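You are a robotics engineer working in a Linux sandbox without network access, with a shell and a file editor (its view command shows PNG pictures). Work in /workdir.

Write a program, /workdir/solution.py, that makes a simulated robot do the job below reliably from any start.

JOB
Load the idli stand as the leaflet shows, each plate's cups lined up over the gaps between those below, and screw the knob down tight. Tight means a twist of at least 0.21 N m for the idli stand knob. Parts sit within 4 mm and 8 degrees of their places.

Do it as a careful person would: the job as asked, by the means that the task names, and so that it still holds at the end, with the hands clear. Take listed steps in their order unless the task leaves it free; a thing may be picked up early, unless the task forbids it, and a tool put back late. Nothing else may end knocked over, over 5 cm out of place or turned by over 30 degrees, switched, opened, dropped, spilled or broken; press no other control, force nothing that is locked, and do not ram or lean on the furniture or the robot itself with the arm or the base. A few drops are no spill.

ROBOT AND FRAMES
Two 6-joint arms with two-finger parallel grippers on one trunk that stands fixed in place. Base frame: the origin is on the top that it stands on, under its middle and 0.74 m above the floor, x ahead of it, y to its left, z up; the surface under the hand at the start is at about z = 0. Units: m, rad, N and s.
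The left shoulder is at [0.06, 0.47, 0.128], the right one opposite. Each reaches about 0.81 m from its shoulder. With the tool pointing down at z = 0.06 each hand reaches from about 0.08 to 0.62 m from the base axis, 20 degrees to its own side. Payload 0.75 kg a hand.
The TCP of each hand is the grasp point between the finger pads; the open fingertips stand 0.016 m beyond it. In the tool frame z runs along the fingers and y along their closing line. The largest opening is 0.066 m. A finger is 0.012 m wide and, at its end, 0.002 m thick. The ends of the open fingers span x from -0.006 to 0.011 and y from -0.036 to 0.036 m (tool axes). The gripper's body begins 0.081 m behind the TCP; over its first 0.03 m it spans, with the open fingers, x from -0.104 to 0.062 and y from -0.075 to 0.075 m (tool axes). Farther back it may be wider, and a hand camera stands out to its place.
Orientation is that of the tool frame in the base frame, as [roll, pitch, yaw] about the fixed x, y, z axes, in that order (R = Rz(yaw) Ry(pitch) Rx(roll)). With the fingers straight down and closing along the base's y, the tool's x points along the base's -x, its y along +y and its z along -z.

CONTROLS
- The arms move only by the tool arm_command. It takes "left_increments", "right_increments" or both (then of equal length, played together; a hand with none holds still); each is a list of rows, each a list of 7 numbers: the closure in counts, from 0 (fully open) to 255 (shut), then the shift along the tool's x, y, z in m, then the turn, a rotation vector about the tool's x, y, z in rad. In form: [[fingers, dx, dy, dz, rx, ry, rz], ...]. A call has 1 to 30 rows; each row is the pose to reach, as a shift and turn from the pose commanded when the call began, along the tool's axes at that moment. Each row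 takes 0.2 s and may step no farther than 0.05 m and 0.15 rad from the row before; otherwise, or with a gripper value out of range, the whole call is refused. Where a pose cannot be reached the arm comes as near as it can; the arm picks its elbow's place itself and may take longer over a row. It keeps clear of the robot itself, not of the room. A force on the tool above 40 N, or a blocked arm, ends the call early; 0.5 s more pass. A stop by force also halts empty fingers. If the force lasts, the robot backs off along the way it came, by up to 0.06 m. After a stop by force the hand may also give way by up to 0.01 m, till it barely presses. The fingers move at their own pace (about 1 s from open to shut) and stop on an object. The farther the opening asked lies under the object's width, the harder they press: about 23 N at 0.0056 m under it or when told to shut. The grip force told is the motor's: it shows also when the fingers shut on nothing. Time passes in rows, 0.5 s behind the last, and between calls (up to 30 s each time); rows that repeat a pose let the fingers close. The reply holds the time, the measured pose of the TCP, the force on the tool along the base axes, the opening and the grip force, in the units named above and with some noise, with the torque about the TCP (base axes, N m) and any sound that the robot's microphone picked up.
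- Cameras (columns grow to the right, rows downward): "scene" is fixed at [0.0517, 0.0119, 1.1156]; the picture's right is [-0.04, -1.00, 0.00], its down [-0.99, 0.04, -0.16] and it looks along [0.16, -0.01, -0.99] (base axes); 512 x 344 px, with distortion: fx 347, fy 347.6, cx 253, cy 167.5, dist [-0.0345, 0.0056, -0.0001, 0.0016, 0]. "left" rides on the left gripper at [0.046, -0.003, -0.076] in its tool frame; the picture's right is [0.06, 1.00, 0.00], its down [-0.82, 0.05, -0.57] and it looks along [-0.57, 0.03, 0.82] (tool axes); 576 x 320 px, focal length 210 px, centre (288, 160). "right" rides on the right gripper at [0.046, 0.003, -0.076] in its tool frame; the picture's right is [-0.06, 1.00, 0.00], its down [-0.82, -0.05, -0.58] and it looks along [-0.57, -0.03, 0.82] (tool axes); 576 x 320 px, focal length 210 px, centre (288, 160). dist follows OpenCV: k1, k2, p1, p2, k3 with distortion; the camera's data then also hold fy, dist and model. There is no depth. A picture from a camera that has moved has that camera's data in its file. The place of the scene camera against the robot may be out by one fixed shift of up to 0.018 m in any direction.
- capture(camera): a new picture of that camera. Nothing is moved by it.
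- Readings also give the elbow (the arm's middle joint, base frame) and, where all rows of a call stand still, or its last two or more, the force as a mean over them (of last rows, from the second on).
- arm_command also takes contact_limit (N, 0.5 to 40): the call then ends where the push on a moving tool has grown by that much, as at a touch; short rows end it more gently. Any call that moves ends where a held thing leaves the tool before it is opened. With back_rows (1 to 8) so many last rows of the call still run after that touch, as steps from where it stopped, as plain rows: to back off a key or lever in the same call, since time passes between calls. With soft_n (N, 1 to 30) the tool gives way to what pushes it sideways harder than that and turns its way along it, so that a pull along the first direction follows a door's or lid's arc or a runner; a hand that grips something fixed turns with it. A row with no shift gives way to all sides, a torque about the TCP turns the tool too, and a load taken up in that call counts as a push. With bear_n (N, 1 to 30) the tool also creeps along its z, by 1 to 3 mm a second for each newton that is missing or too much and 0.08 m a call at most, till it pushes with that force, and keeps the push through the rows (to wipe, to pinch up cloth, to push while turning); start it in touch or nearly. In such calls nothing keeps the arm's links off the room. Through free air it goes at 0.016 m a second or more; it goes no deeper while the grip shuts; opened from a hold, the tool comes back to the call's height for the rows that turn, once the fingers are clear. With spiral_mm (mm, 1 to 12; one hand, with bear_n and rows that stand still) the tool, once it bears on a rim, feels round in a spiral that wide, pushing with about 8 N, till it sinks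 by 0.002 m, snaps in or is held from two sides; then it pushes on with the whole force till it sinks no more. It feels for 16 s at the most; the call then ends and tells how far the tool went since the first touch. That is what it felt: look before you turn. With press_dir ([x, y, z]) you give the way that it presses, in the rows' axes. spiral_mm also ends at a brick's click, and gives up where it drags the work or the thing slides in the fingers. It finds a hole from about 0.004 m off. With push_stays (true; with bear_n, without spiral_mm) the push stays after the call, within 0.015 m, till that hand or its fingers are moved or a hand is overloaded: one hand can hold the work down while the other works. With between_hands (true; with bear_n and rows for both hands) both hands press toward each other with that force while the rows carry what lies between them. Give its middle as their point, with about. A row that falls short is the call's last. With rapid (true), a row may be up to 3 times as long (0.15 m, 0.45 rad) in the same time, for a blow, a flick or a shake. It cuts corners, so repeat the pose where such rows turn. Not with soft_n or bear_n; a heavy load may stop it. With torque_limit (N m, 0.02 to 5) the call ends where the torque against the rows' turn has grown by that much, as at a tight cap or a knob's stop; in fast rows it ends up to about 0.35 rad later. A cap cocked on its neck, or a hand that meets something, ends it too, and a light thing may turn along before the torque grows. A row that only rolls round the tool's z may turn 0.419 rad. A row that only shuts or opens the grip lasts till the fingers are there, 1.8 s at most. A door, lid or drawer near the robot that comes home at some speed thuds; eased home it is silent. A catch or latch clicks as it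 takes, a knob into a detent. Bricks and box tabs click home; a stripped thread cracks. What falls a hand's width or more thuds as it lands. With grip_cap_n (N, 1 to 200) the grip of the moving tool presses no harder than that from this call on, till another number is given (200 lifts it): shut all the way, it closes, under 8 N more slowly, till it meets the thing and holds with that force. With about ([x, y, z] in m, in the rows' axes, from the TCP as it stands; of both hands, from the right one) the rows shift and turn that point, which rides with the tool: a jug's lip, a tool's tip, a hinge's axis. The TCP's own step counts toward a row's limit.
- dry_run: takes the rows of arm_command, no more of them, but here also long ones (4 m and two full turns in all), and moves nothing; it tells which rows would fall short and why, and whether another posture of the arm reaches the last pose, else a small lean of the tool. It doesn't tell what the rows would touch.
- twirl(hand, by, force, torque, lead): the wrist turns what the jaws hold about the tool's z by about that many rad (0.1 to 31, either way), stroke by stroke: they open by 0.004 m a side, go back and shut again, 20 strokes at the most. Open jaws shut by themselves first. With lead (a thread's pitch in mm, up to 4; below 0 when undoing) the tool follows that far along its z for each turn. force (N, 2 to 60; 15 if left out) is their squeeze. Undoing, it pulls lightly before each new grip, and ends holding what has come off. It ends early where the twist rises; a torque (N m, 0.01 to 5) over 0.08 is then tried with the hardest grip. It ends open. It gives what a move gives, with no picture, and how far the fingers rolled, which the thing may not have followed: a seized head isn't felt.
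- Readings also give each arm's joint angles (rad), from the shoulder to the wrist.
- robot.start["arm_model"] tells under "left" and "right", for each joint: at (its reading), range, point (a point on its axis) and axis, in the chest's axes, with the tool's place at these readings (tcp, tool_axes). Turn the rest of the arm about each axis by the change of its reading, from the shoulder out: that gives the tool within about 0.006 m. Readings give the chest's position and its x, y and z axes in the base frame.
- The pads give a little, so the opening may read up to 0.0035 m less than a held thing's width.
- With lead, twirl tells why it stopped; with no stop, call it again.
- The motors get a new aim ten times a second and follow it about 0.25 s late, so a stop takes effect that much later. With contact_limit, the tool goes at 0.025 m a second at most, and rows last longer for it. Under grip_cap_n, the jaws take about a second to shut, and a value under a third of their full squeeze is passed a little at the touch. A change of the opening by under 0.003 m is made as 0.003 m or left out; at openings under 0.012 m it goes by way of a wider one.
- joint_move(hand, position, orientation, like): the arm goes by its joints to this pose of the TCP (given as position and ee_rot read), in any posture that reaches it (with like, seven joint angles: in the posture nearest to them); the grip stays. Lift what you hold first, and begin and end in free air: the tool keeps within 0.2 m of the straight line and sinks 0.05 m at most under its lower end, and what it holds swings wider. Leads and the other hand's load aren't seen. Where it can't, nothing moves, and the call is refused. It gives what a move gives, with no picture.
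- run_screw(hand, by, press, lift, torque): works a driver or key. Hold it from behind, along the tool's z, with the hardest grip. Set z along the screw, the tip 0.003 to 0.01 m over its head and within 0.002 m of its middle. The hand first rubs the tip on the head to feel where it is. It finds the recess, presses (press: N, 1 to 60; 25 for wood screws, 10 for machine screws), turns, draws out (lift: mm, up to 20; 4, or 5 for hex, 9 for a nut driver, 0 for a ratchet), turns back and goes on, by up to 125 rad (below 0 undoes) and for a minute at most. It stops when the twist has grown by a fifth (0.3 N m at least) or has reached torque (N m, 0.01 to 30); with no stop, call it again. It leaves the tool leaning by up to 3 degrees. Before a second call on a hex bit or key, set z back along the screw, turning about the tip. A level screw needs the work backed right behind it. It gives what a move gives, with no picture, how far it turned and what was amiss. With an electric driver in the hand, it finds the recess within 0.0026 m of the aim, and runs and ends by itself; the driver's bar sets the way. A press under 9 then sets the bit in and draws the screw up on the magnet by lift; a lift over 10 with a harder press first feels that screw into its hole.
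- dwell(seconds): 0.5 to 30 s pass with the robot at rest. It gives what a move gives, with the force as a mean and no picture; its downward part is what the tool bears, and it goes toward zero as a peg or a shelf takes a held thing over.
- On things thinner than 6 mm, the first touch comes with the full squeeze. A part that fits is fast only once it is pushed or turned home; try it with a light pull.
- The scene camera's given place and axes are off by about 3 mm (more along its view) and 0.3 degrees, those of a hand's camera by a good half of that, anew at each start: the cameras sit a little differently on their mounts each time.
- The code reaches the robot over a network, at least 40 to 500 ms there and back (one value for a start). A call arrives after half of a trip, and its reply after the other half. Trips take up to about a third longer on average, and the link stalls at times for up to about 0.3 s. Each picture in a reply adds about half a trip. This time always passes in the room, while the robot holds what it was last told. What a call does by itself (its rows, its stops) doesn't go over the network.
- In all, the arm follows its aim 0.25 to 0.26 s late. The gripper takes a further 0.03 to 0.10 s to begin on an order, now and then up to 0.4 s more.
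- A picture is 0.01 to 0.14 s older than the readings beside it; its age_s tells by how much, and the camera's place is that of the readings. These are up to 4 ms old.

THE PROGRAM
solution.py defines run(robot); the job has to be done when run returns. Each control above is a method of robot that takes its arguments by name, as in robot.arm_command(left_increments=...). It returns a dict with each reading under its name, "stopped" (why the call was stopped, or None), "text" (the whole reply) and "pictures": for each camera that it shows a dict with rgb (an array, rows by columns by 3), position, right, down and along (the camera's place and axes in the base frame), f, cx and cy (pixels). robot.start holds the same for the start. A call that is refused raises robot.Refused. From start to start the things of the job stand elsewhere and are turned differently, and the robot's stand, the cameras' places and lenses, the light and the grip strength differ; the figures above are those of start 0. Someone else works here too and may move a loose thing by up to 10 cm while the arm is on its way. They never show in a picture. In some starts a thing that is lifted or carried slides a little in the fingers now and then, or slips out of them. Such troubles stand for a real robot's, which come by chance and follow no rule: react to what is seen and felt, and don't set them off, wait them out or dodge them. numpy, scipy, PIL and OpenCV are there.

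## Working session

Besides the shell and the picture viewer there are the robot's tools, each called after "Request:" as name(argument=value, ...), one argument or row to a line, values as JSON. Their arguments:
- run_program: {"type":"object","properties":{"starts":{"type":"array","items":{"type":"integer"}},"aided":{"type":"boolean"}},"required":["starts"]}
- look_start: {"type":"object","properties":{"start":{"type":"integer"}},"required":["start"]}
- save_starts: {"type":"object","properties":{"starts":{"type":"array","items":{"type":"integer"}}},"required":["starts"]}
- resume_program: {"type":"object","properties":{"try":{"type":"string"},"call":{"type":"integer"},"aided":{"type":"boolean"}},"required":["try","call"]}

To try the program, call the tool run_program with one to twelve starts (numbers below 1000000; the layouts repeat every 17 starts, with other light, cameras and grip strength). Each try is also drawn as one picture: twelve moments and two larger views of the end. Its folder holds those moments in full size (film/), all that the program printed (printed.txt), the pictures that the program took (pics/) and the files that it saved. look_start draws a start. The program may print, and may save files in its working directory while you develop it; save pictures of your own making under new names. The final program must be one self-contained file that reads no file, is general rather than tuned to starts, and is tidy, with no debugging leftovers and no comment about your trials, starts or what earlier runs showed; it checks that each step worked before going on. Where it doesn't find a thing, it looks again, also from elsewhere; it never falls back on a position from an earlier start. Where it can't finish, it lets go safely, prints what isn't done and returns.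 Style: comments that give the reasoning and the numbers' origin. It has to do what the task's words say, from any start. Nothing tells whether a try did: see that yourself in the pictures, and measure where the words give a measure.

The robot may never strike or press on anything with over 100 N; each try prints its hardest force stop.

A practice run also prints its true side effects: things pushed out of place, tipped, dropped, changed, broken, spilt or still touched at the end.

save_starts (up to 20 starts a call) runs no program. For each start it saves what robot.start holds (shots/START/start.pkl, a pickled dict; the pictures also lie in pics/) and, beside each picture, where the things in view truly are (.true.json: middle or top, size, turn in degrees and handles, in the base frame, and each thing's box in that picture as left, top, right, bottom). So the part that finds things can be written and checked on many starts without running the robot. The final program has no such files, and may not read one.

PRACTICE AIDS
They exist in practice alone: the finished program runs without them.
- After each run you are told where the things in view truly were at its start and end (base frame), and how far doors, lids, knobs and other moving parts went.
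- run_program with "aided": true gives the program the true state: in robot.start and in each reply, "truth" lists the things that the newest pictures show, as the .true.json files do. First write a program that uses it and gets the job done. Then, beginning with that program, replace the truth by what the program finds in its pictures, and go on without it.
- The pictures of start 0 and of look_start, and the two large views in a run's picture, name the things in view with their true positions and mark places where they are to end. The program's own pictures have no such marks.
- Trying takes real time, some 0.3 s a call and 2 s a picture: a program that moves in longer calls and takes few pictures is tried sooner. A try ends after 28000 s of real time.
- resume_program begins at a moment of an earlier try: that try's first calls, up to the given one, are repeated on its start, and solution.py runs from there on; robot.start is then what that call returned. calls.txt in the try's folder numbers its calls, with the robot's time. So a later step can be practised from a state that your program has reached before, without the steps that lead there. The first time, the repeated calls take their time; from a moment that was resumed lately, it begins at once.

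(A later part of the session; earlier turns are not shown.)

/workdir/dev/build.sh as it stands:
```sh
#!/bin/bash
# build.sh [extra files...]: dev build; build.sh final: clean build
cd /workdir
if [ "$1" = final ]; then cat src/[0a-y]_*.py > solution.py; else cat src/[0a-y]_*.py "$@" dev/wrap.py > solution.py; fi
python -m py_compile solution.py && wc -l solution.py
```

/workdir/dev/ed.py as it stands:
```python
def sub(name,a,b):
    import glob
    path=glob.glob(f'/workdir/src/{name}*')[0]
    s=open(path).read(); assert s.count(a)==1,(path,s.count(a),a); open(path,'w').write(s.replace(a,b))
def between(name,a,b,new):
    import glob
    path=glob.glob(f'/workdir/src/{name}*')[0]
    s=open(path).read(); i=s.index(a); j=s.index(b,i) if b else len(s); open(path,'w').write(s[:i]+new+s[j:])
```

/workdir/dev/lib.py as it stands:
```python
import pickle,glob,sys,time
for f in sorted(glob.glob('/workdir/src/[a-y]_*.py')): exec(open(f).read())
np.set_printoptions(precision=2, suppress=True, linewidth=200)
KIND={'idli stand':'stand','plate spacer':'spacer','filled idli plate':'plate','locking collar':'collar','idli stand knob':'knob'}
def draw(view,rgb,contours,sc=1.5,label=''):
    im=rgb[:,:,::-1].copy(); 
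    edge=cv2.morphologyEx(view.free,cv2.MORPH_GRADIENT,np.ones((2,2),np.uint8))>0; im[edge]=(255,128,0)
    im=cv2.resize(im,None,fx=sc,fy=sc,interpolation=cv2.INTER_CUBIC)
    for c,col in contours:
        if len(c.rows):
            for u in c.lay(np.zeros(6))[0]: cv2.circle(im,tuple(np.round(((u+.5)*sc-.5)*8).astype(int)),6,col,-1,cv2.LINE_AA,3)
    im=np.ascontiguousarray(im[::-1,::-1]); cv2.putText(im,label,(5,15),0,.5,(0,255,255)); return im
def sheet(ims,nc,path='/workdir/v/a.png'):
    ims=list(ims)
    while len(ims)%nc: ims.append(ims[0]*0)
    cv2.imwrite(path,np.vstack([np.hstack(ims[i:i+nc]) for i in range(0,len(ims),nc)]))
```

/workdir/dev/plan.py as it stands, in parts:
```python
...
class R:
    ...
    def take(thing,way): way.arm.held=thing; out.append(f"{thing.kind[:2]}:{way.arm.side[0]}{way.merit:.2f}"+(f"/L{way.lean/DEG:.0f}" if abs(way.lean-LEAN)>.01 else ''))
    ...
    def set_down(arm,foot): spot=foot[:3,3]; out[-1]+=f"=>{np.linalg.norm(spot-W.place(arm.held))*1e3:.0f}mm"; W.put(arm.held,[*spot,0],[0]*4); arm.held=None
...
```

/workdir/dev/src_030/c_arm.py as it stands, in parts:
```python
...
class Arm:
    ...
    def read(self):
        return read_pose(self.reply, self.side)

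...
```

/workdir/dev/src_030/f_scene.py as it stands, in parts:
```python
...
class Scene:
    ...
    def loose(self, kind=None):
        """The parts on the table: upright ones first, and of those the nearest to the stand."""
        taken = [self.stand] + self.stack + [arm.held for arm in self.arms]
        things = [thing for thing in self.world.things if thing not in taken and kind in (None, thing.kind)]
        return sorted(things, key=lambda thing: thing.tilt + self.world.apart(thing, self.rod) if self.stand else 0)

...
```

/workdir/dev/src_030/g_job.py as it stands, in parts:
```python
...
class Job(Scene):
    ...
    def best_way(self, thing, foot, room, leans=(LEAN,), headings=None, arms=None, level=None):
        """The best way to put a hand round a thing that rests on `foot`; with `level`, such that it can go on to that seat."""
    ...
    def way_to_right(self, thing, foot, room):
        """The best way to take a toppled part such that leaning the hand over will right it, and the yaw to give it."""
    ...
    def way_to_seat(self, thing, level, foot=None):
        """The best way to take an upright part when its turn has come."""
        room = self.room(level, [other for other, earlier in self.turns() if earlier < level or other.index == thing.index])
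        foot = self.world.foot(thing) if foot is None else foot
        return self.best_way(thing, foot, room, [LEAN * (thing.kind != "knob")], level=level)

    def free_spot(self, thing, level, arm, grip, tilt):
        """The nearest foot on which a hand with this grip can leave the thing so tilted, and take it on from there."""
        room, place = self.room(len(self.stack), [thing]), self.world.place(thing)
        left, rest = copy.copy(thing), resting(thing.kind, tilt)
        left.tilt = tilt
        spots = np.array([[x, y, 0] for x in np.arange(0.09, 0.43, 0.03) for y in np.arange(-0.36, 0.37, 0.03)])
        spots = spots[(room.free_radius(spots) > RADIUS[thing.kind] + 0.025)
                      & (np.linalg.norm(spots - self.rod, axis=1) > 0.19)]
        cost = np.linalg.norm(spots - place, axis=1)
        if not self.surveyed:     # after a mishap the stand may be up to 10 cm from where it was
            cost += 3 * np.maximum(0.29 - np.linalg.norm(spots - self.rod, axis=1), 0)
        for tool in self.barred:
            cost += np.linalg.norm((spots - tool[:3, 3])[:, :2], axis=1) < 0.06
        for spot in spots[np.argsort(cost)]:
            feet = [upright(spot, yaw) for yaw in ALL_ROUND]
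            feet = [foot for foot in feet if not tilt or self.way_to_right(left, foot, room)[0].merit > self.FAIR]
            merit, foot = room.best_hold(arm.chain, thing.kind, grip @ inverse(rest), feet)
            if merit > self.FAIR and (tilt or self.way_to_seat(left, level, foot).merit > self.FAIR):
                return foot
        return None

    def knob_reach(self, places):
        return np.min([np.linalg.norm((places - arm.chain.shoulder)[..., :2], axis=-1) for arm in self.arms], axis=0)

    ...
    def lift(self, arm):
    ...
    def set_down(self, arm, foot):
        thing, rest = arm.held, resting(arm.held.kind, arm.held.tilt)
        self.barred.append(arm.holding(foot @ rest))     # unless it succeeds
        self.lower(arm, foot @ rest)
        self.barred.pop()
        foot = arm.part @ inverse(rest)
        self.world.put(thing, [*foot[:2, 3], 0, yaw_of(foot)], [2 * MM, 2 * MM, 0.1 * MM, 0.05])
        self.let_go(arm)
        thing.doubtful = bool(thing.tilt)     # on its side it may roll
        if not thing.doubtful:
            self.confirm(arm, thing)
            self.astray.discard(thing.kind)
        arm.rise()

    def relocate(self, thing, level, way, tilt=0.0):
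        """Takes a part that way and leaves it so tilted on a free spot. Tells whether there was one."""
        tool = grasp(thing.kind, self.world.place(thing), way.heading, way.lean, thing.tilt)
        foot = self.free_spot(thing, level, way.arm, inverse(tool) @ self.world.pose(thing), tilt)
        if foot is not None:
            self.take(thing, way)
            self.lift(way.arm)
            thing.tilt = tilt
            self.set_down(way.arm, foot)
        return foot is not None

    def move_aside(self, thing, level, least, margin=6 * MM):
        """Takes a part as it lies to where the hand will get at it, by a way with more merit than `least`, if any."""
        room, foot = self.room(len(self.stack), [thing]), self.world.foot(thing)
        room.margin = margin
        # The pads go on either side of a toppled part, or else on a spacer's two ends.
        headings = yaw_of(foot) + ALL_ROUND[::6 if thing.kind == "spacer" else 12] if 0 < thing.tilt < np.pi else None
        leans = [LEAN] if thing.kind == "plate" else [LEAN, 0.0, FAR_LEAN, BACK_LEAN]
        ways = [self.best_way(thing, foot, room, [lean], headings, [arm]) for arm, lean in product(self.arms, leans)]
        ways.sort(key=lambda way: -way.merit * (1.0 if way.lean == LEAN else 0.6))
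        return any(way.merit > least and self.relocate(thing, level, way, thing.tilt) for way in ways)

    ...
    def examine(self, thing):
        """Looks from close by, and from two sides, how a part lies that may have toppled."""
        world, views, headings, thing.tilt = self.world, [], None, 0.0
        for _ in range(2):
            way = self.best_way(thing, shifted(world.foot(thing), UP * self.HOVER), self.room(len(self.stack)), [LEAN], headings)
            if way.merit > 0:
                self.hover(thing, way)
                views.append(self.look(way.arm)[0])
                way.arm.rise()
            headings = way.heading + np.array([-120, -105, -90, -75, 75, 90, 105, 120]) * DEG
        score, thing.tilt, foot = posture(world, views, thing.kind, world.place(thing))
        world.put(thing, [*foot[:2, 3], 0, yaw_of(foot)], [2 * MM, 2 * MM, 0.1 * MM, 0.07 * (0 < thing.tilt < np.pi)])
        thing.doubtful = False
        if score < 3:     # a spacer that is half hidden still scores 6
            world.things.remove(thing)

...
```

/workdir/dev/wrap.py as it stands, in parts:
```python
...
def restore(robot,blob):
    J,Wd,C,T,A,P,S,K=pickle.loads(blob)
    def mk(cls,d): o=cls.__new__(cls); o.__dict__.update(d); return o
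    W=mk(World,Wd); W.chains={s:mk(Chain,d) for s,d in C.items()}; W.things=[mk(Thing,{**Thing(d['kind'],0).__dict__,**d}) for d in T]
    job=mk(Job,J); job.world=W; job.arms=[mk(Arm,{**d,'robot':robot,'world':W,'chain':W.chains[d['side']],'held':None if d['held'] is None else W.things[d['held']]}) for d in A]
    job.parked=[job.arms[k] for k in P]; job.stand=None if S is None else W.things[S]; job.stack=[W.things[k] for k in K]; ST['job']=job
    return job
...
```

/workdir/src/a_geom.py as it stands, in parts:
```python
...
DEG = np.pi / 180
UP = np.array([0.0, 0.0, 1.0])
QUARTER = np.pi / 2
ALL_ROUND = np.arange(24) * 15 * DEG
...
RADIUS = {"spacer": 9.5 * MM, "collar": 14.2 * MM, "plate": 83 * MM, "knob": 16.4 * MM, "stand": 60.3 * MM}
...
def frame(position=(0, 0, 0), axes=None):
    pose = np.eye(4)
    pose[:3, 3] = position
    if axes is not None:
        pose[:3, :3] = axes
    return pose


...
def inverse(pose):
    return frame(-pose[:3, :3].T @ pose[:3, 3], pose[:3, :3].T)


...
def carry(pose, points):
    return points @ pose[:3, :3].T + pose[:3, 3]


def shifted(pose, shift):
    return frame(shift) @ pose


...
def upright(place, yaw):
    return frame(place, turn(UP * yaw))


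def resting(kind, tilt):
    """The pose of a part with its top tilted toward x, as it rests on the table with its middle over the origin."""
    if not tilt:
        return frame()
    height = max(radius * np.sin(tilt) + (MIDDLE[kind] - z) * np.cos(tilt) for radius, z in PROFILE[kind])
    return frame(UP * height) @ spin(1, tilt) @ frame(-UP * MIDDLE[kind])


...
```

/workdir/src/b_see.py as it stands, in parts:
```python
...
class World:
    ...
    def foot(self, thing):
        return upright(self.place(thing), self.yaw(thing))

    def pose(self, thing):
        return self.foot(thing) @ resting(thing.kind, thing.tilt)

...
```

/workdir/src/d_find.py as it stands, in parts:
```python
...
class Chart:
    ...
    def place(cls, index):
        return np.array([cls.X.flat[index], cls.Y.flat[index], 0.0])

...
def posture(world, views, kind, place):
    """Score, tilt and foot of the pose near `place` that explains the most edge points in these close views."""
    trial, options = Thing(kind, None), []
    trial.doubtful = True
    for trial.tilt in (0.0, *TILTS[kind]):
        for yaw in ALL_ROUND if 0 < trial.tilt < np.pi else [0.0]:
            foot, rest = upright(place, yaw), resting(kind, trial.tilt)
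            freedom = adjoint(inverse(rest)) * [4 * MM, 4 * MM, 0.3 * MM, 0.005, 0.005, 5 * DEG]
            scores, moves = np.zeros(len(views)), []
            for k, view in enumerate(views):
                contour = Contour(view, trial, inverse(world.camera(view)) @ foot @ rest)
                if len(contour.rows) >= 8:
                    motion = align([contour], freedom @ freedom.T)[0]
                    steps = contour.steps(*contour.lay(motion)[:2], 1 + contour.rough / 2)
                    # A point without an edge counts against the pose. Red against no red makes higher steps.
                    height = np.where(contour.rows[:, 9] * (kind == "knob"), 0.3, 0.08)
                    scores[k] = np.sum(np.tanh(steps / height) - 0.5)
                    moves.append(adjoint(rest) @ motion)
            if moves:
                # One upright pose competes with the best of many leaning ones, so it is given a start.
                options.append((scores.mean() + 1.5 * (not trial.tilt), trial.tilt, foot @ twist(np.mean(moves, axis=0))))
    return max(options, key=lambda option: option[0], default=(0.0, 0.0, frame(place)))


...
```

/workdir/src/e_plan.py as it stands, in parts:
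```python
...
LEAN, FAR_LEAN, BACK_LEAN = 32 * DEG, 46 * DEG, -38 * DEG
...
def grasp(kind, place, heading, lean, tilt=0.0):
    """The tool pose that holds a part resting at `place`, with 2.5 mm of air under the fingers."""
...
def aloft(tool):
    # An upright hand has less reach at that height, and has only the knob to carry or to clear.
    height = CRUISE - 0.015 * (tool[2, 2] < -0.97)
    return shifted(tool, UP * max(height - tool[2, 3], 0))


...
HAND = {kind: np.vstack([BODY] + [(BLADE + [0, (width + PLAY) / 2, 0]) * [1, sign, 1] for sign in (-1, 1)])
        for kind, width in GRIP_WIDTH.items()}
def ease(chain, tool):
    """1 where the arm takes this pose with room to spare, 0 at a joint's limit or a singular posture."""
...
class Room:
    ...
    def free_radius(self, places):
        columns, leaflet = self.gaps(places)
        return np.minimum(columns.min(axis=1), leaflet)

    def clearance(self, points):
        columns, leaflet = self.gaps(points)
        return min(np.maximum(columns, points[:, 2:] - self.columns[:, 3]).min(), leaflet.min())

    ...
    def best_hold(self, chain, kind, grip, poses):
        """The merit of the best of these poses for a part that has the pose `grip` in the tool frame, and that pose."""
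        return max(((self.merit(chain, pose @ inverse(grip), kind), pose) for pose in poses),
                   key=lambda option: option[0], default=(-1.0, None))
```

```bash
cd /workdir && ls runs/029_start62/*.pkl | head -20; cat > dev/t5.py <<'E'
exec(open('/workdir/dev/off.py').read())
f=sorted(glob.glob('/workdir/runs/029_start62/state_0665_examine*'))[0]
job=restore(None,open(f,'rb').read()); W=job.world
th=[t for t in job.loose('spacer') if W.place(t)[0]<.06][0]
for lean in (0,LEAN,FAR_LEAN,BACK_LEAN):
    w=job.best_way(th,shifted(W.foot(th),UP*job.HOVER),job.room(4),[lean]); print('hover',round(lean/DEG),round(w.merit,2),w.arm.side,round(w.heading/DEG))
th.tilt=QUARTER; W.mean[th.index:th.index+4]=[.047,.035,0,11*DEG]
room=job.room(4,[th]); room.margin=0
for lean in (0,LEAN,FAR_LEAN,BACK_LEAN):
  for arm in job.arms:
    for h in (11+np.arange(4)*90)*DEG:
        tool=grasp('spacer',W.place(th),h,lean,th.tilt)
        print(round(lean/DEG),arm.side,round(h/DEG),'ease %.2f %.2f clear %.1f'%(ease(arm.chain,tool),ease(arm.chain,aloft(tool)),1e3*room.clearance(carry(tool,HAND['spacer']))),end=' | ')
    print()
E
python dev/t5.py
```

```text
runs/029_start62/rec.pkl
runs/029_start62/state_0139_advance.pkl
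runs/029_start62/state_0139_dropped.pkl
runs/029_start62/state_0196_examine.pkl
runs/029_start62/state_0206_examine.pkl
runs/029_start62/state_0218_examine.pkl
runs/029_start62/state_0248_stand_up.pkl
runs/029_start62/state_0274_examine.pkl
runs/029_start62/state_0284_stand_up.pkl
runs/029_start62/state_0314_examine.pkl
runs/029_start62/state_0324_stand_up.pkl
runs/029_start62/state_0352_examine.pkl
runs/029_start62/state_0364_stand_up.pkl
runs/029_start62/state_0595_recover.pkl
runs/029_start62/state_0597_advance.pkl
runs/029_start62/state_0653_examine.pkl
runs/029_start62/state_0665_examine.pkl
runs/029_start62/state_0665_stand_up.pkl
runs/029_start62/state_0690_examine.pkl
runs/029_start62/state_0702_stand_up.pkl
hover 0 -0.02 right 285
hover 32 -0.16 left 38
hover 46 -0.02 left 255
hover -38 -0.07 left 98
0 left 11 ease 1.00 1.00 clear -21.5 | 0 left 101 ease -0.05 -0.05 clear -28.9 | 0 left 191 ease 1.00 1.00 clear -28.6 | 0 left 281 ease 1.00 1.00 clear -26.5 | 
0 right 11 ease 1.00 0.67 clear -21.5 | 0 right 101 ease 1.00 0.65 clear -28.9 | 0 right 191 ease 1.00 0.68 clear -28.6 | 0 right 281 ease -0.19 -0.19 clear -26.5 | 
32 left 11 ease 1.00 1.00 clear -39.8 | 32 left 101 ease -0.18 -3.11 clear -30.8 | 32 left 191 ease 1.00 1.00 clear -7.0 | 32 left 281 ease 0.06 1.00 clear -15.1 | 
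32 right 11 ease 1.00 0.89 clear -39.8 | 32 right 101 ease 0.35 1.00 clear -30.8 | 32 right 191 ease 1.00 0.22 clear -7.0 | 32 right 281 ease -0.82 -2.87 clear -15.1 | 
46 left 11 ease 1.00 1.00 clear -46.9 | 46 left 101 ease -0.30 -4.23 clear -31.2 | 46 left 191 ease 1.00 1.00 clear -6.9 | 46 left 281 ease 0.15 1.00 clear -15.0 | 
46 right 11 ease 1.00 1.00 clear -46.9 | 46 right 101 ease -0.24 1.00 clear -31.2 | 46 right 191 ease 1.00 0.17 clear -6.9 | 46 right 281 ease -2.07 -4.04 clear -15.0 | 
-38 left 11 ease 1.00 1.00 clear -7.4 | -38 left 101 ease -0.22 0.52 clear -15.5 | -38 left 191 ease 1.00 1.00 clear -38.4 | -38 left 281 ease 0.88 -3.60 clear -31.4 | 
-38 right 11 ease 1.00 0.16 clear -7.4 | -38 right 101 ease -1.34 -3.37 clear -15.5 | -38 right 191 ease 1.00 0.95 clear -38.4 | -38 right 281 ease -0.22 0.18 clear -31.4 | 
```

```bash
cd /workdir && cat > /tmp/e.py <<'E'
exec(open('/workdir/dev/ed.py').read())
between('g','    def free_spot(self','    def knob_reach','''    def free_spot(self, thing, level, arm, grip, tilt, least=0.1):
        """The nearest foot on which a hand with this grip can leave the thing so tilted, and take it on from there.

        If there is none of fair merit, one above `least` will do.
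        """
        room, left, rest = self.room(len(self.stack), [thing]), copy.copy(thing), resting(thing.kind, tilt)
        left.tilt = tilt
        spots = np.array([[x, y, 0] for x in np.arange(0.09, 0.43, 0.03) for y in np.arange(-0.36, 0.37, 0.03)])
        spots = spots[(room.free_radius(spots) > RADIUS[thing.kind] + 0.025)
                      & (np.linalg.norm(spots - self.rod, axis=1) > 0.19)]
        cost = np.linalg.norm(spots - self.world.place(thing), axis=1)
        if not self.surveyed:     # after a mishap the stand may be up to 10 cm from where it was
            cost += 3 * np.maximum(0.29 - np.linalg.norm(spots - self.rod, axis=1), 0)
        for tool in self.barred:
            cost += np.linalg.norm((spots - tool[:3, 3])[:, :2], axis=1) < 0.06
        best = None
        for spot in spots[np.argsort(cost)]:
            feet = [upright(spot, yaw) for yaw in ALL_ROUND]
            feet = [foot for foot in feet if not tilt or self.way_to_right(left, foot, room)[0].merit > self.FAIR]
            merit, foot = room.best_hold(arm.chain, thing.kind, grip @ inverse(rest), feet)
            if merit > least and not tilt:
                merit = min(merit, self.way_to_seat(left, level, foot).merit)
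            if merit > self.FAIR:
                return foot
            if merit > least:
                best, least = foot, merit
        return best

''')
between('g','    def relocate(self','    def move_aside','''    def relocate(self, thing, level, way, tilt, least=0.1):
        """Takes a part that way and leaves it so tilted on a free spot. Tells whether there was one."""
        tool = grasp(thing.kind, self.world.place(thing), way.heading, way.lean, thing.tilt)
        foot = self.free_spot(thing, level, way.arm, inverse(tool) @ self.world.pose(thing), tilt, least)
        if foot is not None:
            self.take(thing, way)
            self.lift(way.arm)
            toppled, thing.tilt = bool(thing.tilt), tilt
            self.set_down(way.arm, foot)
            thing.doubtful = toppled     # it may have rolled, or fallen over again
        return foot is not None

''')
sub('g','''        thing.doubtful = bool(thing.tilt)     # on its side it may roll
        if not thing.doubtful:
''','''        if not thing.tilt:
''')
sub('g','self.relocate(thing, level, way, thing.tilt) for way in ways)','self.relocate(thing, level, way, thing.tilt, least) for way in ways)')
sub('g','''        if score < 3:     # a spacer that is half hidden still scores 6''','''        if score < -3:     # a half hidden spacer scores 2 or more, the bare table under -10''')
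sub('d','default=(0.0, 0.0, frame(place))','default=(-np.inf, 0.0, frame(place))')
E
python /tmp/e.py; cat dev/plan.py | head -40; time python dev/plan.py 2>&1 | tail -20
```

```text
exec(open('dev/lib.py').read())
import json
class R:
    class Refused(Exception): pass
    def joint_move(s,**k): raise s.Refused
for s in map(int,sys.argv[1:]) if len(sys.argv)>1 else range(17):
    r=R(); r.start=pickle.load(open(f'shots/{s}/start.pkl','rb')); J=Job(r); W=J.world
    T={}
    for f in glob.glob(f'shots/{s}/pics/*.true.json'):
        d=json.load(open(f)); d=d['things'] if isinstance(d,dict) else d
        for t in d: T[(t['name'],tuple(t['centre']))]=t
    for t in T.values():
        if t['name'] in KIND:
            th=W.add(KIND[t['name']],[*t['centre'][:2],0,t['yaw']*DEG],[0]*4)
            if th.kind=='stand': J.stand=th
        elif 'leaflet' in t['name']:
            c=t['centre']; J.leaflet=np.maximum(c[0]-t['size'][1]/2-Chart.X,abs(Chart.Y-c[1])-0.21).astype(np.float32)
    if len(W.all('spacer'))<4: W.add('spacer',[0.2,0.0,0,0],[0]*4) if 0 else W.add('spacer',[0.12,0.2,0,0],[0]*4)
    J.surveyed=True; out=[]; t0=time.time()
    def take(thing,way): way.arm.held=thing; out.append(f"{thing.kind[:2]}:{way.arm.side[0]}{way.merit:.2f}"+(f"/L{way.lean/DEG:.0f}" if abs(way.lean-LEAN)>.01 else ''))
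    def shift(spot):
        way=J.best_way(J.stand,frame(J.rod),J.room())
        out.append(f"SHIFT {J.knob_reach(J.rod):.3f}->{J.knob_reach(spot):.3f} by {np.linalg.norm(spot-J.rod)*1e3:.0f} m{way.merit:.2f}"); J.stand_moved(spot-J.rod)
    def set_down(arm,foot): spot=foot[:3,3]; out[-1]+=f"=>{np.linalg.norm(spot-W.place(arm.held))*1e3:.0f}mm"; W.put(arm.held,[*spot,0],[0]*4); arm.held=None
    def seat(arm,at): J.stacked(arm.held,J.gap_yaw(len(J.stack)) if arm.held.kind=='plate' else 0); arm.held=None; J.checked=len(J.stack)
    def screw(arm): J.tight=True
    J.take,J.shift_stand,J.set_down,J.seat,J.screw_down=take,shift,set_down,seat,screw
    J.lift=J.thread=J.sight_rod=lambda *a:None
    try:
        for k in range(25):
            if not J.tight: J.advance()
    except Mishap as e: out.append('MISHAP '+str(e))
    print(s,' '.join(out),'%.0fs'%(time.time()-t0),flush=True)
0 co:l0.76=>230mm sp:l0.96 pl:r0.97 sp:l0.89 pl:l0.96 sp:r0.97 pl:r0.60 sp:l0.96 pl:l0.97 co:l0.97 kn:l0.84/L0 4s
1 SHIFT 0.521->0.505 by 24 m1.00 kn:r0.98=>78mm sp:l0.59 pl:r0.96 sp:l0.97 pl:l0.97 sp:r0.97 pl:r0.97 sp:l0.71 pl:l0.96 co:l0.97 kn:r0.58/L0 5s
2 SHIFT 0.524->0.510 by 36 m1.00 kn:l0.98=>152mm sp:r0.97 pl:l0.96 sp:r0.97 pl:r0.97 sp:r0.72 pl:l0.90 sp:r0.97 pl:r0.85 co:l0.50 kn:l0.64/L0 5s
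3 sp:r0.92 pl:l0.97 sp:l0.54 pl:r0.96 sp:r0.96 pl:l0.96 sp:r0.96 pl:r0.77 co:r0.97 kn:r0.82/L0 4s
4 sp:l0.97 pl:l0.96 sp:l0.85 pl:r0.97 sp:r0.97 pl:l0.96 sp:l0.73 pl:r0.96 co:l0.97 kn:l0.69/L0 4s
5 kn:r0.96/L46=>234mm sp:l0.61 pl:r0.97 sp:l0.66 pl:l0.97 sp:l0.98 pl:l0.77 sp:r0.96 pl:r0.83 co:l0.61 kn:l1.00/L0 9s
6 SHIFT 0.527->0.504 by 24 m1.00 kn:r0.82=>72mm sp:l0.97 pl:r0.97 sp:l0.99 pl:l0.97 sp:r0.63 pl:r0.87 sp:r0.96 pl:l0.96 co:r0.73 kn:r0.70/L0 4s
7 SHIFT 0.530->0.504 by 28 m1.00 co:r1.00=>290mm kn:l0.98=>70mm sp:r0.98 pl:r0.97 sp:r0.97 pl:l0.97 sp:r0.97 pl:r0.96 sp:r0.41 pl:l0.97 co:r0.97 kn:r0.68/L0 6s
8 kn:l0.98=>73mm sp:r0.95 pl:r0.96 sp:r0.97 pl:l0.98 sp:r0.97 pl:r0.91 sp:l0.94 pl:l0.74 co:r0.72 kn:r0.75/L0 4s
9 SHIFT 0.544->0.508 by 36 m1.00 sp:l0.76 pl:l0.96 sp:l0.68 pl:r0.97 sp:r0.97 pl:l0.74 sp:l0.97 pl:r0.96 co:l0.50 kn:l0.65/L0 4s
10 SHIFT 0.548->0.512 by 36 m1.00 kn:r0.97=>60mm sp:r0.98 pl:r0.97 sp:l0.99 pl:l0.97 sp:r0.97 pl:r0.96 sp:r0.97 pl:l0.96 co:l0.97 kn:r0.60/L0 4s
11 sp:r0.34/L-38=>63mm sp:l0.94 pl:r0.96 sp:l0.98 pl:l0.97 sp:r0.97 pl:r0.96 sp:r0.66 pl:l0.97 co:r0.98 kn:r0.96/L0 4s
12 kn:l0.98=>47mm sp:r0.97 pl:r0.96 sp:l0.70 pl:l0.98 sp:l0.99 pl:r0.95 sp:r0.97 pl:l0.69 co:l0.97 kn:r0.65/L0 4s
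13 SHIFT 0.524->0.504 by 20 m1.00 sp:r0.97 pl:r0.96 sp:l0.97 pl:l0.97 sp:l0.97 pl:r0.97 sp:l0.97 pl:l0.67 co:r0.82 kn:r0.70/L0 3s
14 sp:l0.97 pl:l0.96 sp:l0.97 pl:r0.97 sp:l0.99 pl:r0.74 sp:r0.97 pl:l0.95 co:l0.97 kn:l0.61/L0 4s
15 SHIFT 0.533->0.505 by 28 m1.00 kn:l0.97=>194mm sp:r0.96 pl:r0.96 sp:l0.97 pl:l0.97 sp:r0.97 pl:l0.96 sp:r0.96 pl:r0.66 co:l0.99 kn:r0.71/L0 5s
16 SHIFT 0.536->0.504 by 32 m1.00 kn:r0.96=>55mm sp:r0.98 pl:r0.97 sp:l0.97 pl:l0.97 sp:l0.97 pl:r0.61 sp:l0.97 pl:l0.75 co:r0.67 kn:r0.72/L0 4s
real	1m15.986s
user	1m34.695s
sys	0m0.072s
```

```bash
cd /workdir && dev/build.sh dev/x5.py
```

```text
1870 solution.py
```

Request:
run_program(
  starts=[60,64,66,73,74,75,76,77],
  aided=true,
)

```text
start 60: the program ran to its end; ended at 1978 s after 1197 calls; force stops 0; side effects: none; picture: runs/031_start60/film.png
truly, at the start (base frame, m): idli stand middle [0.37, 0.023, 0.081], turned -165.0 degrees; plate spacer middle [0.087, 0.125, 0.009], turned 164.0 degrees; filled idli plate middle [0.4, 0.225, 0.014], turned -82.0 degrees; plate spacer middle [0.193, 0.061, 0.009], turned 72.0 degrees; filled idli plate middle [0.34, -0.17, 0.014], turned 163.0 degrees; plate spacer middle [0.237, 0.11, 0.009], turned 142.0 degrees; filled idli plate middle [0.253, 0.405, 0.014], turned -64.0 degrees; plate spacer middle [0.194, -0.066, 0.009], turned 87.0 degrees; filled idli plate middle [0.366, -0.413, 0.014], turned 64.0 degrees; locking collar middle [0.241, 0.064, 0.005], turned 160.0 degrees; idli stand knob middle [0.192, 0.001, 0.013], turned -96.0 degrees; idli stand leaflet middle [0.609, 0.033, 0.133], turned -89.0 degrees
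truly, at the end (base frame, m): idli stand middle [0.356, 0.058, 0.081], turned -167.0 degrees; filled idli plate middle [0.356, 0.057, 0.03], turned -5.0 degrees; filled idli plate middle [0.356, 0.058, 0.062], turned -140.0 degrees; filled idli plate middle [0.357, 0.058, 0.094], turned 175.0 degrees; filled idli plate middle [0.356, 0.058, 0.126], turned 39.0 degrees; locking collar middle [0.356, 0.057, 0.144], turned -32.0 degrees; idli stand knob middle [0.356, 0.058, 0.162], turned 107.0 degrees
Trying again: the spacer is not where it was seen.
The stand is loaded and the knob is tight.
calls 1197 t 1977.9 level 10 tight True

start 64: the program ran to its end; ended at 1445 s after 941 calls; force stops 0; side effects: none; picture: runs/031_start64/film.png
truly, at the start (base frame, m): idli stand middle [0.31, -0.01, 0.081], turned -90.0 degrees; plate spacer middle [0.417, -0.017, 0.009], turned -180.0 degrees; filled idli plate middle [0.378, 0.181, 0.014], turned 0.0 degrees; plate spacer middle [0.09, 0.087, 0.009], turned 164.0 degrees; filled idli plate middle [0.377, -0.173, 0.014], turned -91.0 degrees; plate spacer middle [0.043, 0.207, 0.009], turned 7.0 degrees; filled idli plate middle [0.256, 0.423, 0.014], turned 20.0 degrees; plate spacer middle [0.227, 0.153, 0.009], turned 88.0 degrees; filled idli plate middle [0.38, -0.39, 0.014], turned -62.0 degrees; locking collar middle [0.226, -0.139, 0.005], turned 101.0 degrees; idli stand knob middle [0.137, -0.019, 0.013], turned -114.0 degrees; idli stand leaflet middle [0.612, 0.013, 0.133], turned -89.0 degrees
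truly, at the end (base frame, m): idli stand middle [0.289, -0.031, 0.081], turned -91.0 degrees; filled idli plate middle [0.289, -0.031, 0.062], turned 44.0 degrees; filled idli plate middle [0.29, -0.032, 0.03], turned 179.0 degrees; filled idli plate middle [0.289, -0.032, 0.126], turned -136.0 degrees; filled idli plate middle [0.29, -0.03, 0.094], turned -91.0 degrees; locking collar middle [0.289, -0.03, 0.144], turned 124.0 degrees; idli stand knob middle [0.289, -0.031, 0.162], turned -113.0 degrees
The stand is loaded and the knob is tight.
calls 941 t 1444.9 level 10 tight True

start 66: the program ran to its end; ended at 1816 s after 1011 calls; force stops 0; side effects: none; picture: runs/031_start66/film.png
truly, at the start (base frame, m): idli stand middle [0.312, -0.001, 0.081], turned -95.0 degrees; plate spacer middle [0.21, -0.113, 0.009], turned -107.0 degrees; filled idli plate middle [0.405, 0.192, 0.014], turned -88.0 degrees; plate spacer middle [0.075, -0.107, 0.009], turned -106.0 degrees; filled idli plate middle [0.398, -0.222, 0.014], turned -92.0 degrees; plate spacer middle [0.274, 0.097, 0.009], turned -67.0 degrees; filled idli plate middle [0.23, 0.3, 0.014], turned -38.0 degrees; plate spacer middle [0.227, -0.297, 0.009], turned 179.0 degrees; filled idli plate middle [0.257, -0.45, 0.014], turned 104.0 degrees; locking collar middle [0.463, 0.055, 0.005], turned 8.0 degrees; idli stand knob middle [0.206, 0.036, 0.013], turned -111.0 degrees; idli stand leaflet middle [0.612, 0.009, 0.133], turned -90.0 degrees
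truly, at the end (base frame, m): idli stand middle [0.301, -0.03, 0.081], turned -96.0 degrees; filled idli plate middle [0.301, -0.029, 0.062], turned -48.0 degrees; filled idli plate middle [0.302, -0.03, 0.03], turned 178.0 degrees; filled idli plate middle [0.301, -0.029, 0.094], turned -94.0 degrees; filled idli plate middle [0.301, -0.029, 0.126], turned -138.0 degrees; locking collar middle [0.301, -0.029, 0.144], turned 4.0 degrees; idli stand knob middle [0.301, -0.03, 0.162], turned -94.0 degrees
The stand is loaded and the knob is tight.
calls 1011 t 1815.7 level 10 tight True

start 73: the program ran to its end; ended at 3982 s after 1393 calls; force stops 0; side effects: none; picture: runs/031_start73/film.png
truly, at the start (base frame, m): idli stand middle [0.248, 0.034, 0.081], turned -93.0 degrees; plate spacer middle [0.37, 0.045, 0.009], turned -161.0 degrees; filled idli plate middle [0.358, 0.27, 0.014], turned -98.0 degrees; plate spacer middle [0.144, 0.05, 0.009], turned -139.0 degrees; filled idli plate middle [0.34, -0.154, 0.014], turned -104.0 degrees; plate spacer middle [0.405, 0.12, 0.009], turned -44.0 degrees; filled idli plate middle [0.189, 0.308, 0.014], turned -95.0 degrees; plate spacer middle [0.109, -0.25, 0.009], turned 115.0 degrees; filled idli plate middle [0.234, -0.321, 0.014], turned -93.0 degrees; locking collar middle [0.122, 0.156, 0.005], turned -118.0 degrees; idli stand knob middle [0.141, -0.018, 0.013], turned -73.0 degrees; idli stand leaflet middle [0.568, 0.015, 0.133], turned -89.0 degrees
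truly, at the end (base frame, m): idli stand middle [0.248, 0.033, 0.081], turned -93.0 degrees; plate spacer middle [0.315, 0.065, 0.009], turned -59.0 degrees; filled idli plate middle [0.358, 0.27, 0.014], turned -98.0 degrees; filled idli plate middle [0.247, 0.033, 0.032], turned 3.0 degrees; filled idli plate middle [0.189, 0.308, 0.014], turned -95.0 degrees; plate spacer middle [0.109, -0.25, 0.009], turned 115.0 degrees; filled idli plate middle [0.234, -0.321, 0.014], turned -93.0 degrees; locking collar middle [0.122, 0.156, 0.005], turned -118.0 degrees; idli stand knob middle [0.095, 0.209, 0.013], turned 1.0 degrees
Trying again: the stand is not where it was seen.
Not done: spacer 2 is not on the stand; plate 2 is not on the stand; spacer 3 is not on the stand; plate 3 is not on the stand; spacer 4 is not on the stand; plate 4 is not on the stand; collar 1 is not on the stand; knob 1 is not on the stand; the knob is not screwed tight.
calls 1393 t 3982.1 level 2 tight False

start 74: the program ran to its end; ended at 1484 s after 952 calls; force stops 0; side effects: none; picture: runs/031_start74/film.png
truly, at the start (base frame, m): idli stand middle [0.307, -0.005, 0.081], turned 171.0 degrees; plate spacer middle [0.466, 0.03, 0.009], turned -60.0 degrees; filled idli plate middle [0.411, 0.192, 0.014], turned -83.0 degrees; plate spacer middle [0.184, -0.21, 0.009], turned -168.0 degrees; filled idli plate middle [0.384, -0.192, 0.014], turned -105.0 degrees; plate spacer middle [0.171, 0.01, 0.009], turned -74.0 degrees; filled idli plate middle [0.332, 0.413, 0.014], turned 10.0 degrees; plate spacer middle [0.162, -0.254, 0.009], turned 143.0 degrees; filled idli plate middle [0.27, -0.437, 0.014], turned 116.0 degrees; locking collar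 middle [0.191, -0.094, 0.005], turned 34.0 degrees; idli stand knob middle [0.142, -0.04, 0.013], turned 97.0 degrees; idli stand leaflet middle [0.616, -0.022, 0.133], turned -90.0 degrees
truly, at the end (base frame, m): idli stand middle [0.322, -0.035, 0.081], turned 164.0 degrees; filled idli plate middle [0.322, -0.035, 0.062], turned -51.0 degrees; filled idli plate middle [0.322, -0.036, 0.03], turned -96.0 degrees; filled idli plate middle [0.322, -0.035, 0.126], turned -51.0 degrees; filled idli plate middle [0.322, -0.035, 0.094], turned -96.0 degrees; locking collar middle [0.322, -0.036, 0.144], turned 42.0 degrees; idli stand knob middle [0.322, -0.035, 0.162], turned -77.0 degrees
The stand is loaded and the knob is tight.
calls 952 t 1483.8 level 10 tight True

start 75: the program ran to its end; ended at 1857 s after 996 calls; force stops 0; side effects: none; picture: runs/031_start75/film.png
truly, at the start (base frame, m): idli stand middle [0.323, -0.01, 0.081], turned -99.0 degrees; plate spacer middle [0.199, 0.067, 0.009], turned 143.0 degrees; filled idli plate middle [0.389, 0.173, 0.014], turned -84.0 degrees; plate spacer middle [0.081, -0.015, 0.009], turned 176.0 degrees; filled idli plate middle [0.4, -0.195, 0.014], turned -104.0 degrees; plate spacer middle [0.104, -0.063, 0.009], turned 119.0 degrees; filled idli plate middle [0.404, 0.402, 0.014], turned -171.0 degrees; plate spacer middle [0.234, -0.231, 0.009], turned 120.0 degrees; filled idli plate middle [0.341, -0.434, 0.014], turned 48.0 degrees; locking collar middle [0.453, -0.024, 0.005], turned -80.0 degrees; idli stand knob middle [0.157, -0.029, 0.013], turned -121.0 degrees; idli stand leaflet middle [0.615, -0.016, 0.133], turned -91.0 degrees
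truly, at the end (base frame, m): idli stand middle [0.309, -0.035, 0.081], turned -104.0 degrees; filled idli plate middle [0.31, -0.035, 0.063], turned -44.0 degrees; filled idli plate middle [0.31, -0.035, 0.031], turned -90.0 degrees; filled idli plate middle [0.31, -0.034, 0.126], turned 137.0 degrees; filled idli plate middle [0.309, -0.034, 0.094], turned -178.0 degrees; locking collar middle [0.309, -0.035, 0.144], turned 34.0 degrees; idli stand knob middle [0.219, -0.175, 0.015], turned -36.0 degrees
Trying again: the right arm stopped: stopped in row 5 (right hand): the held thing left the tool; the commanded pose is now the measured one.
Trying again: the knob cannot be reached.
Trying again: the knob cannot be reached.
Trying again: the knob cannot be reached.
Trying again: the knob cannot be reached.
Trying again: the knob cannot be reached.
Trying again: the knob cannot be reached.
Not done: knob 1 is not on the stand; the knob is not screwed tight.
calls 996 t 1856.9 level 9 tight False

start 76: the program ran to its end; ended at 1347 s after 840 calls; force stops 0; side effects: none; picture: runs/031_start76/film.png
truly, at the start (base frame, m): idli stand middle [0.335, -0.05, 0.081], turned -91.0 degrees; plate spacer middle [0.197, -0.165, 0.009], turned -97.0 degrees; filled idli plate middle [0.39, 0.15, 0.014], turned -80.0 degrees; plate spacer middle [0.455, -0.032, 0.009], turned -20.0 degrees; filled idli plate middle [0.396, -0.237, 0.014], turned -98.0 degrees; plate spacer middle [0.246, -0.143, 0.009], turned -159.0 degrees; filled idli plate middle [0.189, 0.305, 0.014], turned -87.0 degrees; filled idli plate middle [0.267, -0.425, 0.014], turned -87.0 degrees; locking collar middle [0.11, -0.048, 0.005], turned -137.0 degrees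; idli stand knob middle [0.22, -0.022, 0.013], turned -28.0 degrees; idli stand leaflet middle [0.609, -0.06, 0.133], turned -90.0 degrees
truly, at the end (base frame, m): idli stand middle [0.332, -0.051, 0.081], turned -92.0 degrees; filled idli plate middle [0.332, -0.051, 0.062], turned -136.0 degrees; filled idli plate middle [0.332, -0.051, 0.03], turned 179.0 degrees; filled idli plate middle [0.332, -0.051, 0.126], turned 44.0 degrees; filled idli plate middle [0.333, -0.05, 0.094], turned 179.0 degrees; locking collar middle [0.332, -0.051, 0.144], turned 168.0 degrees; idli stand knob middle [0.332, -0.051, 0.162], turned 170.0 degrees
The stand is loaded and the knob is tight.
calls 840 t 1346.4 level 10 tight True

start 77: the program ran to its end; ended at 1815 s after 1076 calls; force stops 0; side effects: none; picture: runs/031_start77/film.png
truly, at the start (base frame, m): idli stand middle [0.37, 0.023, 0.081], turned -165.0 degrees; plate spacer middle [0.087, 0.125, 0.009], turned 164.0 degrees; filled idli plate middle [0.4, 0.225, 0.014], turned -82.0 degrees; plate spacer middle [0.193, 0.061, 0.009], turned 72.0 degrees; filled idli plate middle [0.34, -0.17, 0.014], turned 163.0 degrees; plate spacer middle [0.237, 0.11, 0.009], turned 142.0 degrees; filled idli plate middle [0.253, 0.405, 0.014], turned -64.0 degrees; plate spacer middle [0.194, -0.066, 0.009], turned 87.0 degrees; filled idli plate middle [0.366, -0.413, 0.014], turned 64.0 degrees; locking collar middle [0.241, 0.064, 0.005], turned 160.0 degrees; idli stand knob middle [0.192, 0.001, 0.013], turned -96.0 degrees; idli stand leaflet middle [0.609, 0.033, 0.133], turned -89.0 degrees
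truly, at the end (base frame, m): idli stand middle [0.349, 0.06, 0.081], turned -169.0 degrees; filled idli plate middle [0.348, 0.061, 0.03], turned -6.0 degrees; filled idli plate middle [0.349, 0.061, 0.062], turned -141.0 degrees; filled idli plate middle [0.349, 0.06, 0.094], turned 173.0 degrees; filled idli plate middle [0.348, 0.06, 0.126], turned 36.0 degrees; locking collar middle [0.349, 0.061, 0.144], turned 105.0 degrees; idli stand knob middle [0.349, 0.06, 0.162], turned -61.0 degrees
Trying again: the left arm stopped: stopped in row 4 (left hand): the held thing left the tool; the commanded pose is now the measured one.
The stand is loaded and the knob is tight.
calls 1076 t 1814.4 level 10 tight True
```

```bash
cd /workdir; for s in 73 75 60; do echo == $s; grep -h "MISHAP\|SHIFT_STAND\|SET_DOWN\|SURVEY\|REFUSED\|Error\|END\|EXAMINED\|POSTURE\|STAND_UP done\|MAKE_ROOM\|TAKE" runs/031_start$s/trace.txt | tail -n +6| cut -c1-150 | head -44; done
```

```text
== 73
[80 170] TAKE 0 right knob [139.18 -16.99   0.03] heading 82 lean 0 merit 1.00
[101 212] SURVEY 0
[168 413] POSTURE score -0.6 tilt 90 views 2
[168 413] EXAMINED spacer [305.9   59.45   0.  ] tilt 90 yaw -139 kept <spacer [0.309, 0.059] z-0.003 y-51.0 t108>
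[168 413] STAND_UP done False <spacer [0.309, 0.059] z-0.003 y-51.0 t108> cpu 18
[181 456] POSTURE score 20.7 tilt 0 views 2
[181 456] EXAMINED knob [140.79 -17.16   0.  ] tilt 0 yaw 0 kept <knob [0.142, -0.019] z0.0 y-74.0 t0>
[181 456] STAND_UP done False <spacer [0.309, 0.059] z-0.003 y-51.0 t108> cpu 20
[181 456] TAKE 0 left knob [140.79 -17.16   0.  ] heading -97 lean 32 merit 0.60
[196 488] SET_DOWN 0 [ 90. 210.   0.] yaw 75 tilt 0
[209 514] STAND_UP done False <spacer [0.309, 0.059] z-0.003 y-51.0 t108> cpu 22
[209 514] TAKE 0 left spacer [316.88 137.19  -0.01] heading -15 lean 32 merit 0.97
[264 603] STAND_UP done False <spacer [0.309, 0.059] z-0.004 y-50.0 t109> cpu 24
[267 616] TAKE 1 right plate [ 338.4  -152.19   -0.02] heading 9 lean 32 merit 0.97
[321 708] STAND_UP done False <spacer [0.315, 0.065] z-0.004 y-59.0 t90> cpu 29
[321 708] TAKE 2 right spacer [ 107.49 -248.94   -0.03] heading -8 lean 32 merit 0.96
[324 718] MISHAP the stand is not where it was seen
[326 722] SURVEY 2
[382 886] SURVEY 2
[438 1056] SURVEY 2
[494 1229] SURVEY 2
[550 1401] SURVEY 2
[606 1572] SURVEY 2
[662 1744] SURVEY 2
[718 1915] SURVEY 2
[774 2087] SURVEY 2
[830 2259] SURVEY 2
[886 2429] SURVEY 2
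[942 2598] SURVEY 2
[998 2767] SURVEY 2
[1054 2936] SURVEY 2
[1110 3107] SURVEY 2
[1166 3278] SURVEY 2
[1222 3450] SURVEY 2
[1278 3622] SURVEY 2
[1334 3793] SURVEY 2
[1393 3982] END real 1726 cpu 293
== 75
[107 190] SURVEY 0
[163 338] SHIFT_STAND 0 [310.   -31.55   0.  ]
[163 338] TAKE 0 right stand [328.   -10.1    0.06] heading 60 lean 32 merit 1.00
[198 405] POSTURE score 6.2 tilt 90 views 2
[198 405] EXAMINED spacer [203.13  41.87   0.  ] tilt 90 yaw 93 kept <spacer [0.199, 0.042] z-0.004 y-176.0 t90>
[198 405] TAKE 0 right spacer [203.13  41.87   0.  ] heading 93 lean 48 merit 0.37
[214 437] SET_DOWN 0 [150.  90.   0.] yaw 105 tilt 0
[228 467] STAND_UP done True <spacer [0.147, 0.09] z0.0 y-7.0 t0> cpu 20
[241 506] POSTURE score 23.5 tilt 0 views 2
[241 506] EXAMINED spacer [151.1   90.79   0.  ] tilt 0 yaw 0 kept <spacer [0.147, 0.09] z0.0 y-7.0 t0>
[241 506] TAKE 0 right collar [457.34 -24.57  -0.03] heading 45 lean 32 merit 1.00
[257 537] SET_DOWN 0 [ 300. -270.    0.] yaw 30 tilt 0
[285 600] POSTURE score 22.4 tilt 0 views 2
[285 600] EXAMINED knob [ 125.01 -126.17    0.  ] tilt 0 yaw 0 kept <knob [0.122, -0.127] z0.0 y-135.0 t0>
[285 600] TAKE 0 right spacer [151.1   90.79   0.  ] heading 98 lean 32 merit 0.98
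[334 673] TAKE 1 right plate [ 403.77 -195.84   -0.02] heading 8 lean 32 merit 0.97
[386 748] TAKE 2 right spacer [109.2  -59.1   -0.02] heading -180 lean 32 merit 0.69
[443 843] TAKE 3 left plate [394.08 173.7    0.08] heading -107 lean 32 merit 0.97
[489 910] TAKE 4 right spacer [ 238.9  -230.18   -0.02] heading 15 lean 32 merit 0.97
[539 983] TAKE 5 right plate [ 343.36 -435.38   -0.01] heading -65 lean 32 merit 0.96
[585 1056] TAKE 6 right spacer [ 84.85 -13.79  -0.02] heading 172 lean 32 merit 0.88
[633 1133] TAKE 7 left plate [409.85 403.98  -0.03] heading 31 lean 32 merit 0.97
[676 1202] TAKE 8 right collar [ 300.05 -270.88   -0.02] heading 0 lean 32 merit 0.97
[720 1269] TAKE 9 right knob [ 125.12 -126.3     0.03] heading 83 lean 0 merit 0.71
[736 1291] MISHAP the right arm stopped: stopped in row 5 (right hand): the held thing left the tool; the commanded pose is now the measured one
[739 1296] SURVEY 9
[775 1375] POSTURE score 19.6 tilt 90 views 2
[775 1375] EXAMINED knob [ 223.74 -172.06    0.  ] tilt 90 yaw 57 kept <knob [0.219, -0.175] z-0.007 y-36.0 t89>
[775 1375] STAND_UP done False <knob [0.219, -0.175] z-0.007 y-36.0 t89> cpu 54
[775 1375] MAKE_ROOM knob [ 223.74 -172.06    0.  ] tilt 90 cpu 54
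[775 1375] MISHAP the knob cannot be reached
[777 1380] SURVEY 9
[813 1458] POSTURE score 19.6 tilt 90 views 2
[813 1458] EXAMINED knob [ 223.74 -172.12    0.  ] tilt 90 yaw 58 kept <knob [0.219, -0.175] z-0.007 y-36.0 t89>
[813 1458] STAND_UP done False <knob [0.219, -0.175] z-0.007 y-36.0 t89> cpu 58
[813 1458] MAKE_ROOM knob [ 223.74 -172.12    0.  ] tilt 90 cpu 58
[813 1458] MISHAP the knob cannot be reached
[815 1462] SURVEY 9
[851 1542] POSTURE score 19.1 tilt 90 views 2
[851 1542] EXAMINED knob [ 223.8  -172.35    0.  ] tilt 90 yaw 57 kept <knob [0.219, -0.175] z-0.007 y-36.0 t89>
[851 1542] STAND_UP done False <knob [0.219, -0.175] z-0.007 y-36.0 t89> cpu 63
[851 1542] MAKE_ROOM knob [ 223.8  -172.35    0.  ] tilt 90 cpu 63
[851 1542] MISHAP the knob cannot be reached
[853 1545] SURVEY 9
== 60
[110 199] SURVEY 0
[166 340] SHIFT_STAND 0 [358.91  59.17   0.  ]
[166 340] TAKE 0 right stand [371.22  25.34   0.07] heading 60 lean 32 merit 1.00
[200 404] POSTURE score 13.5 tilt 90 views 2
[200 404] EXAMINED spacer [224.5  124.29   0.  ] tilt 90 yaw 135 kept <spacer [0.225, 0.122] z-0.004 y-136.0 t90>
[210 426] POSTURE score 14.0 tilt 90 views 2
[210 426] EXAMINED spacer [213.85 165.68   0.  ] tilt 90 yaw 86 kept <spacer [0.215, 0.163] z-0.004 y175.0 t90>
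[210 426] TAKE 0 left spacer [224.4  124.2   -0.04] heading -45 lean 0 merit 0.36
[224 447] SET_DOWN 0 [180. 120.   0.] yaw 135 tilt 90
[235 464] STAND_UP done True <spacer [0.18, 0.117] z-0.004 y-135.0 t90> cpu 19
[235 464] TAKE 0 left spacer [213.94 165.53  -0.02] heading -94 lean 48 merit 0.92
[254 492] SET_DOWN 0 [210. 180.   0.] yaw -30 tilt 0
[268 516] MISHAP the spacer is not where it was seen
[271 522] SURVEY 0
[339 697] POSTURE score 14.9 tilt 90 views 2
[339 697] EXAMINED spacer [178.77 119.31   0.  ] tilt 90 yaw 135 kept <spacer [0.18, 0.117] z-0.004 y-135.0 t90>
[339 697] TAKE 0 left spacer [178.77 119.31   0.  ] heading 135 lean -42 merit 0.84
[356 730] SET_DOWN 0 [150. 150.   0.] yaw -45 tilt 0
[370 760] STAND_UP done True <spacer [0.148, 0.148] z0.0 y-23.0 t0> cpu 32
[380 779] POSTURE score 27.0 tilt 0 views 2
[380 779] EXAMINED spacer [147.04 149.87   0.  ] tilt 0 yaw -0 kept <spacer [0.148, 0.148] z0.0 y-23.0 t0>
[380 779] TAKE 0 left collar [258.46  83.57  -0.03] heading -157 lean 0 merit 0.56
[396 802] SET_DOWN 0 [150.  90.   0.] yaw 90 tilt 0
[424 864] POSTURE score 20.7 tilt 90 views 2
[424 864] EXAMINED knob [225.62  71.02   0.  ] tilt 90 yaw -97 kept <knob [0.227, 0.073] z-0.007 y-6.0 t89>
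[424 864] TAKE 0 left knob [225.62  71.02   0.  ] heading -97 lean 32 merit 0.90
[438 887] SET_DOWN 0 [150. -30.   0.] yaw -120 tilt 90
[449 905] STAND_UP done True <knob [0.15, -0.03] z-0.007 y-30.0 t89> cpu 36
[461 933] POSTURE score 20.8 tilt 90 views 2
[461 933] EXAMINED knob [148.94 -31.84   0.  ] tilt 90 yaw -119 kept <knob [0.15, -0.03] z-0.007 y-30.0 t89>
[461 933] TAKE 0 right knob [148.94 -31.84   0.  ] heading 61 lean 48 merit 0.56
[476 959] SET_DOWN 0 [120. -30.   0.] yaw 180 tilt 0
[492 984] STAND_UP done True <knob [0.119, -0.03] z0.0 y-113.0 t0> cpu 39
[506 1025] POSTURE score 24.2 tilt 0 views 2
[506 1025] EXAMINED knob [119.43 -29.1    0.  ] tilt 0 yaw -0 kept <knob [0.119, -0.03] z0.0 y-113.0 t0>
[506 1025] TAKE 0 left spacer [203.61 185.07   0.05] heading -105 lean 32 merit 0.96
[557 1099] TAKE 1 left plate [399.49 228.76  -0.02] heading -104 lean 32 merit 0.96
[605 1166] TAKE 2 left spacer [196.78 -68.78  -0.02] heading -97 lean 32 merit 0.98
[654 1238] TAKE 3 right plate [ 342.91 -167.98   -0.02] heading 6 lean 32 merit 0.89
[702 1304] TAKE 4 left spacer [147.05 149.98  -0.  ] heading -113 lean 32 merit 0.97
[749 1369] TAKE 5 left plate [250.6  409.22   0.  ] heading 94 lean 32 merit 0.73
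[823 1470] TAKE 6 left spacer [ 85.67 125.71   0.04] heading -45 lean 32 merit 0.97
[875 1544] TAKE 7 right plate [ 370.89 -411.78   -0.01] heading 87 lean 32 merit 0.89
[920 1608] TAKE 8 left collar [148.19  88.5   -0.02] heading -112 lean 32 merit 0.97
```

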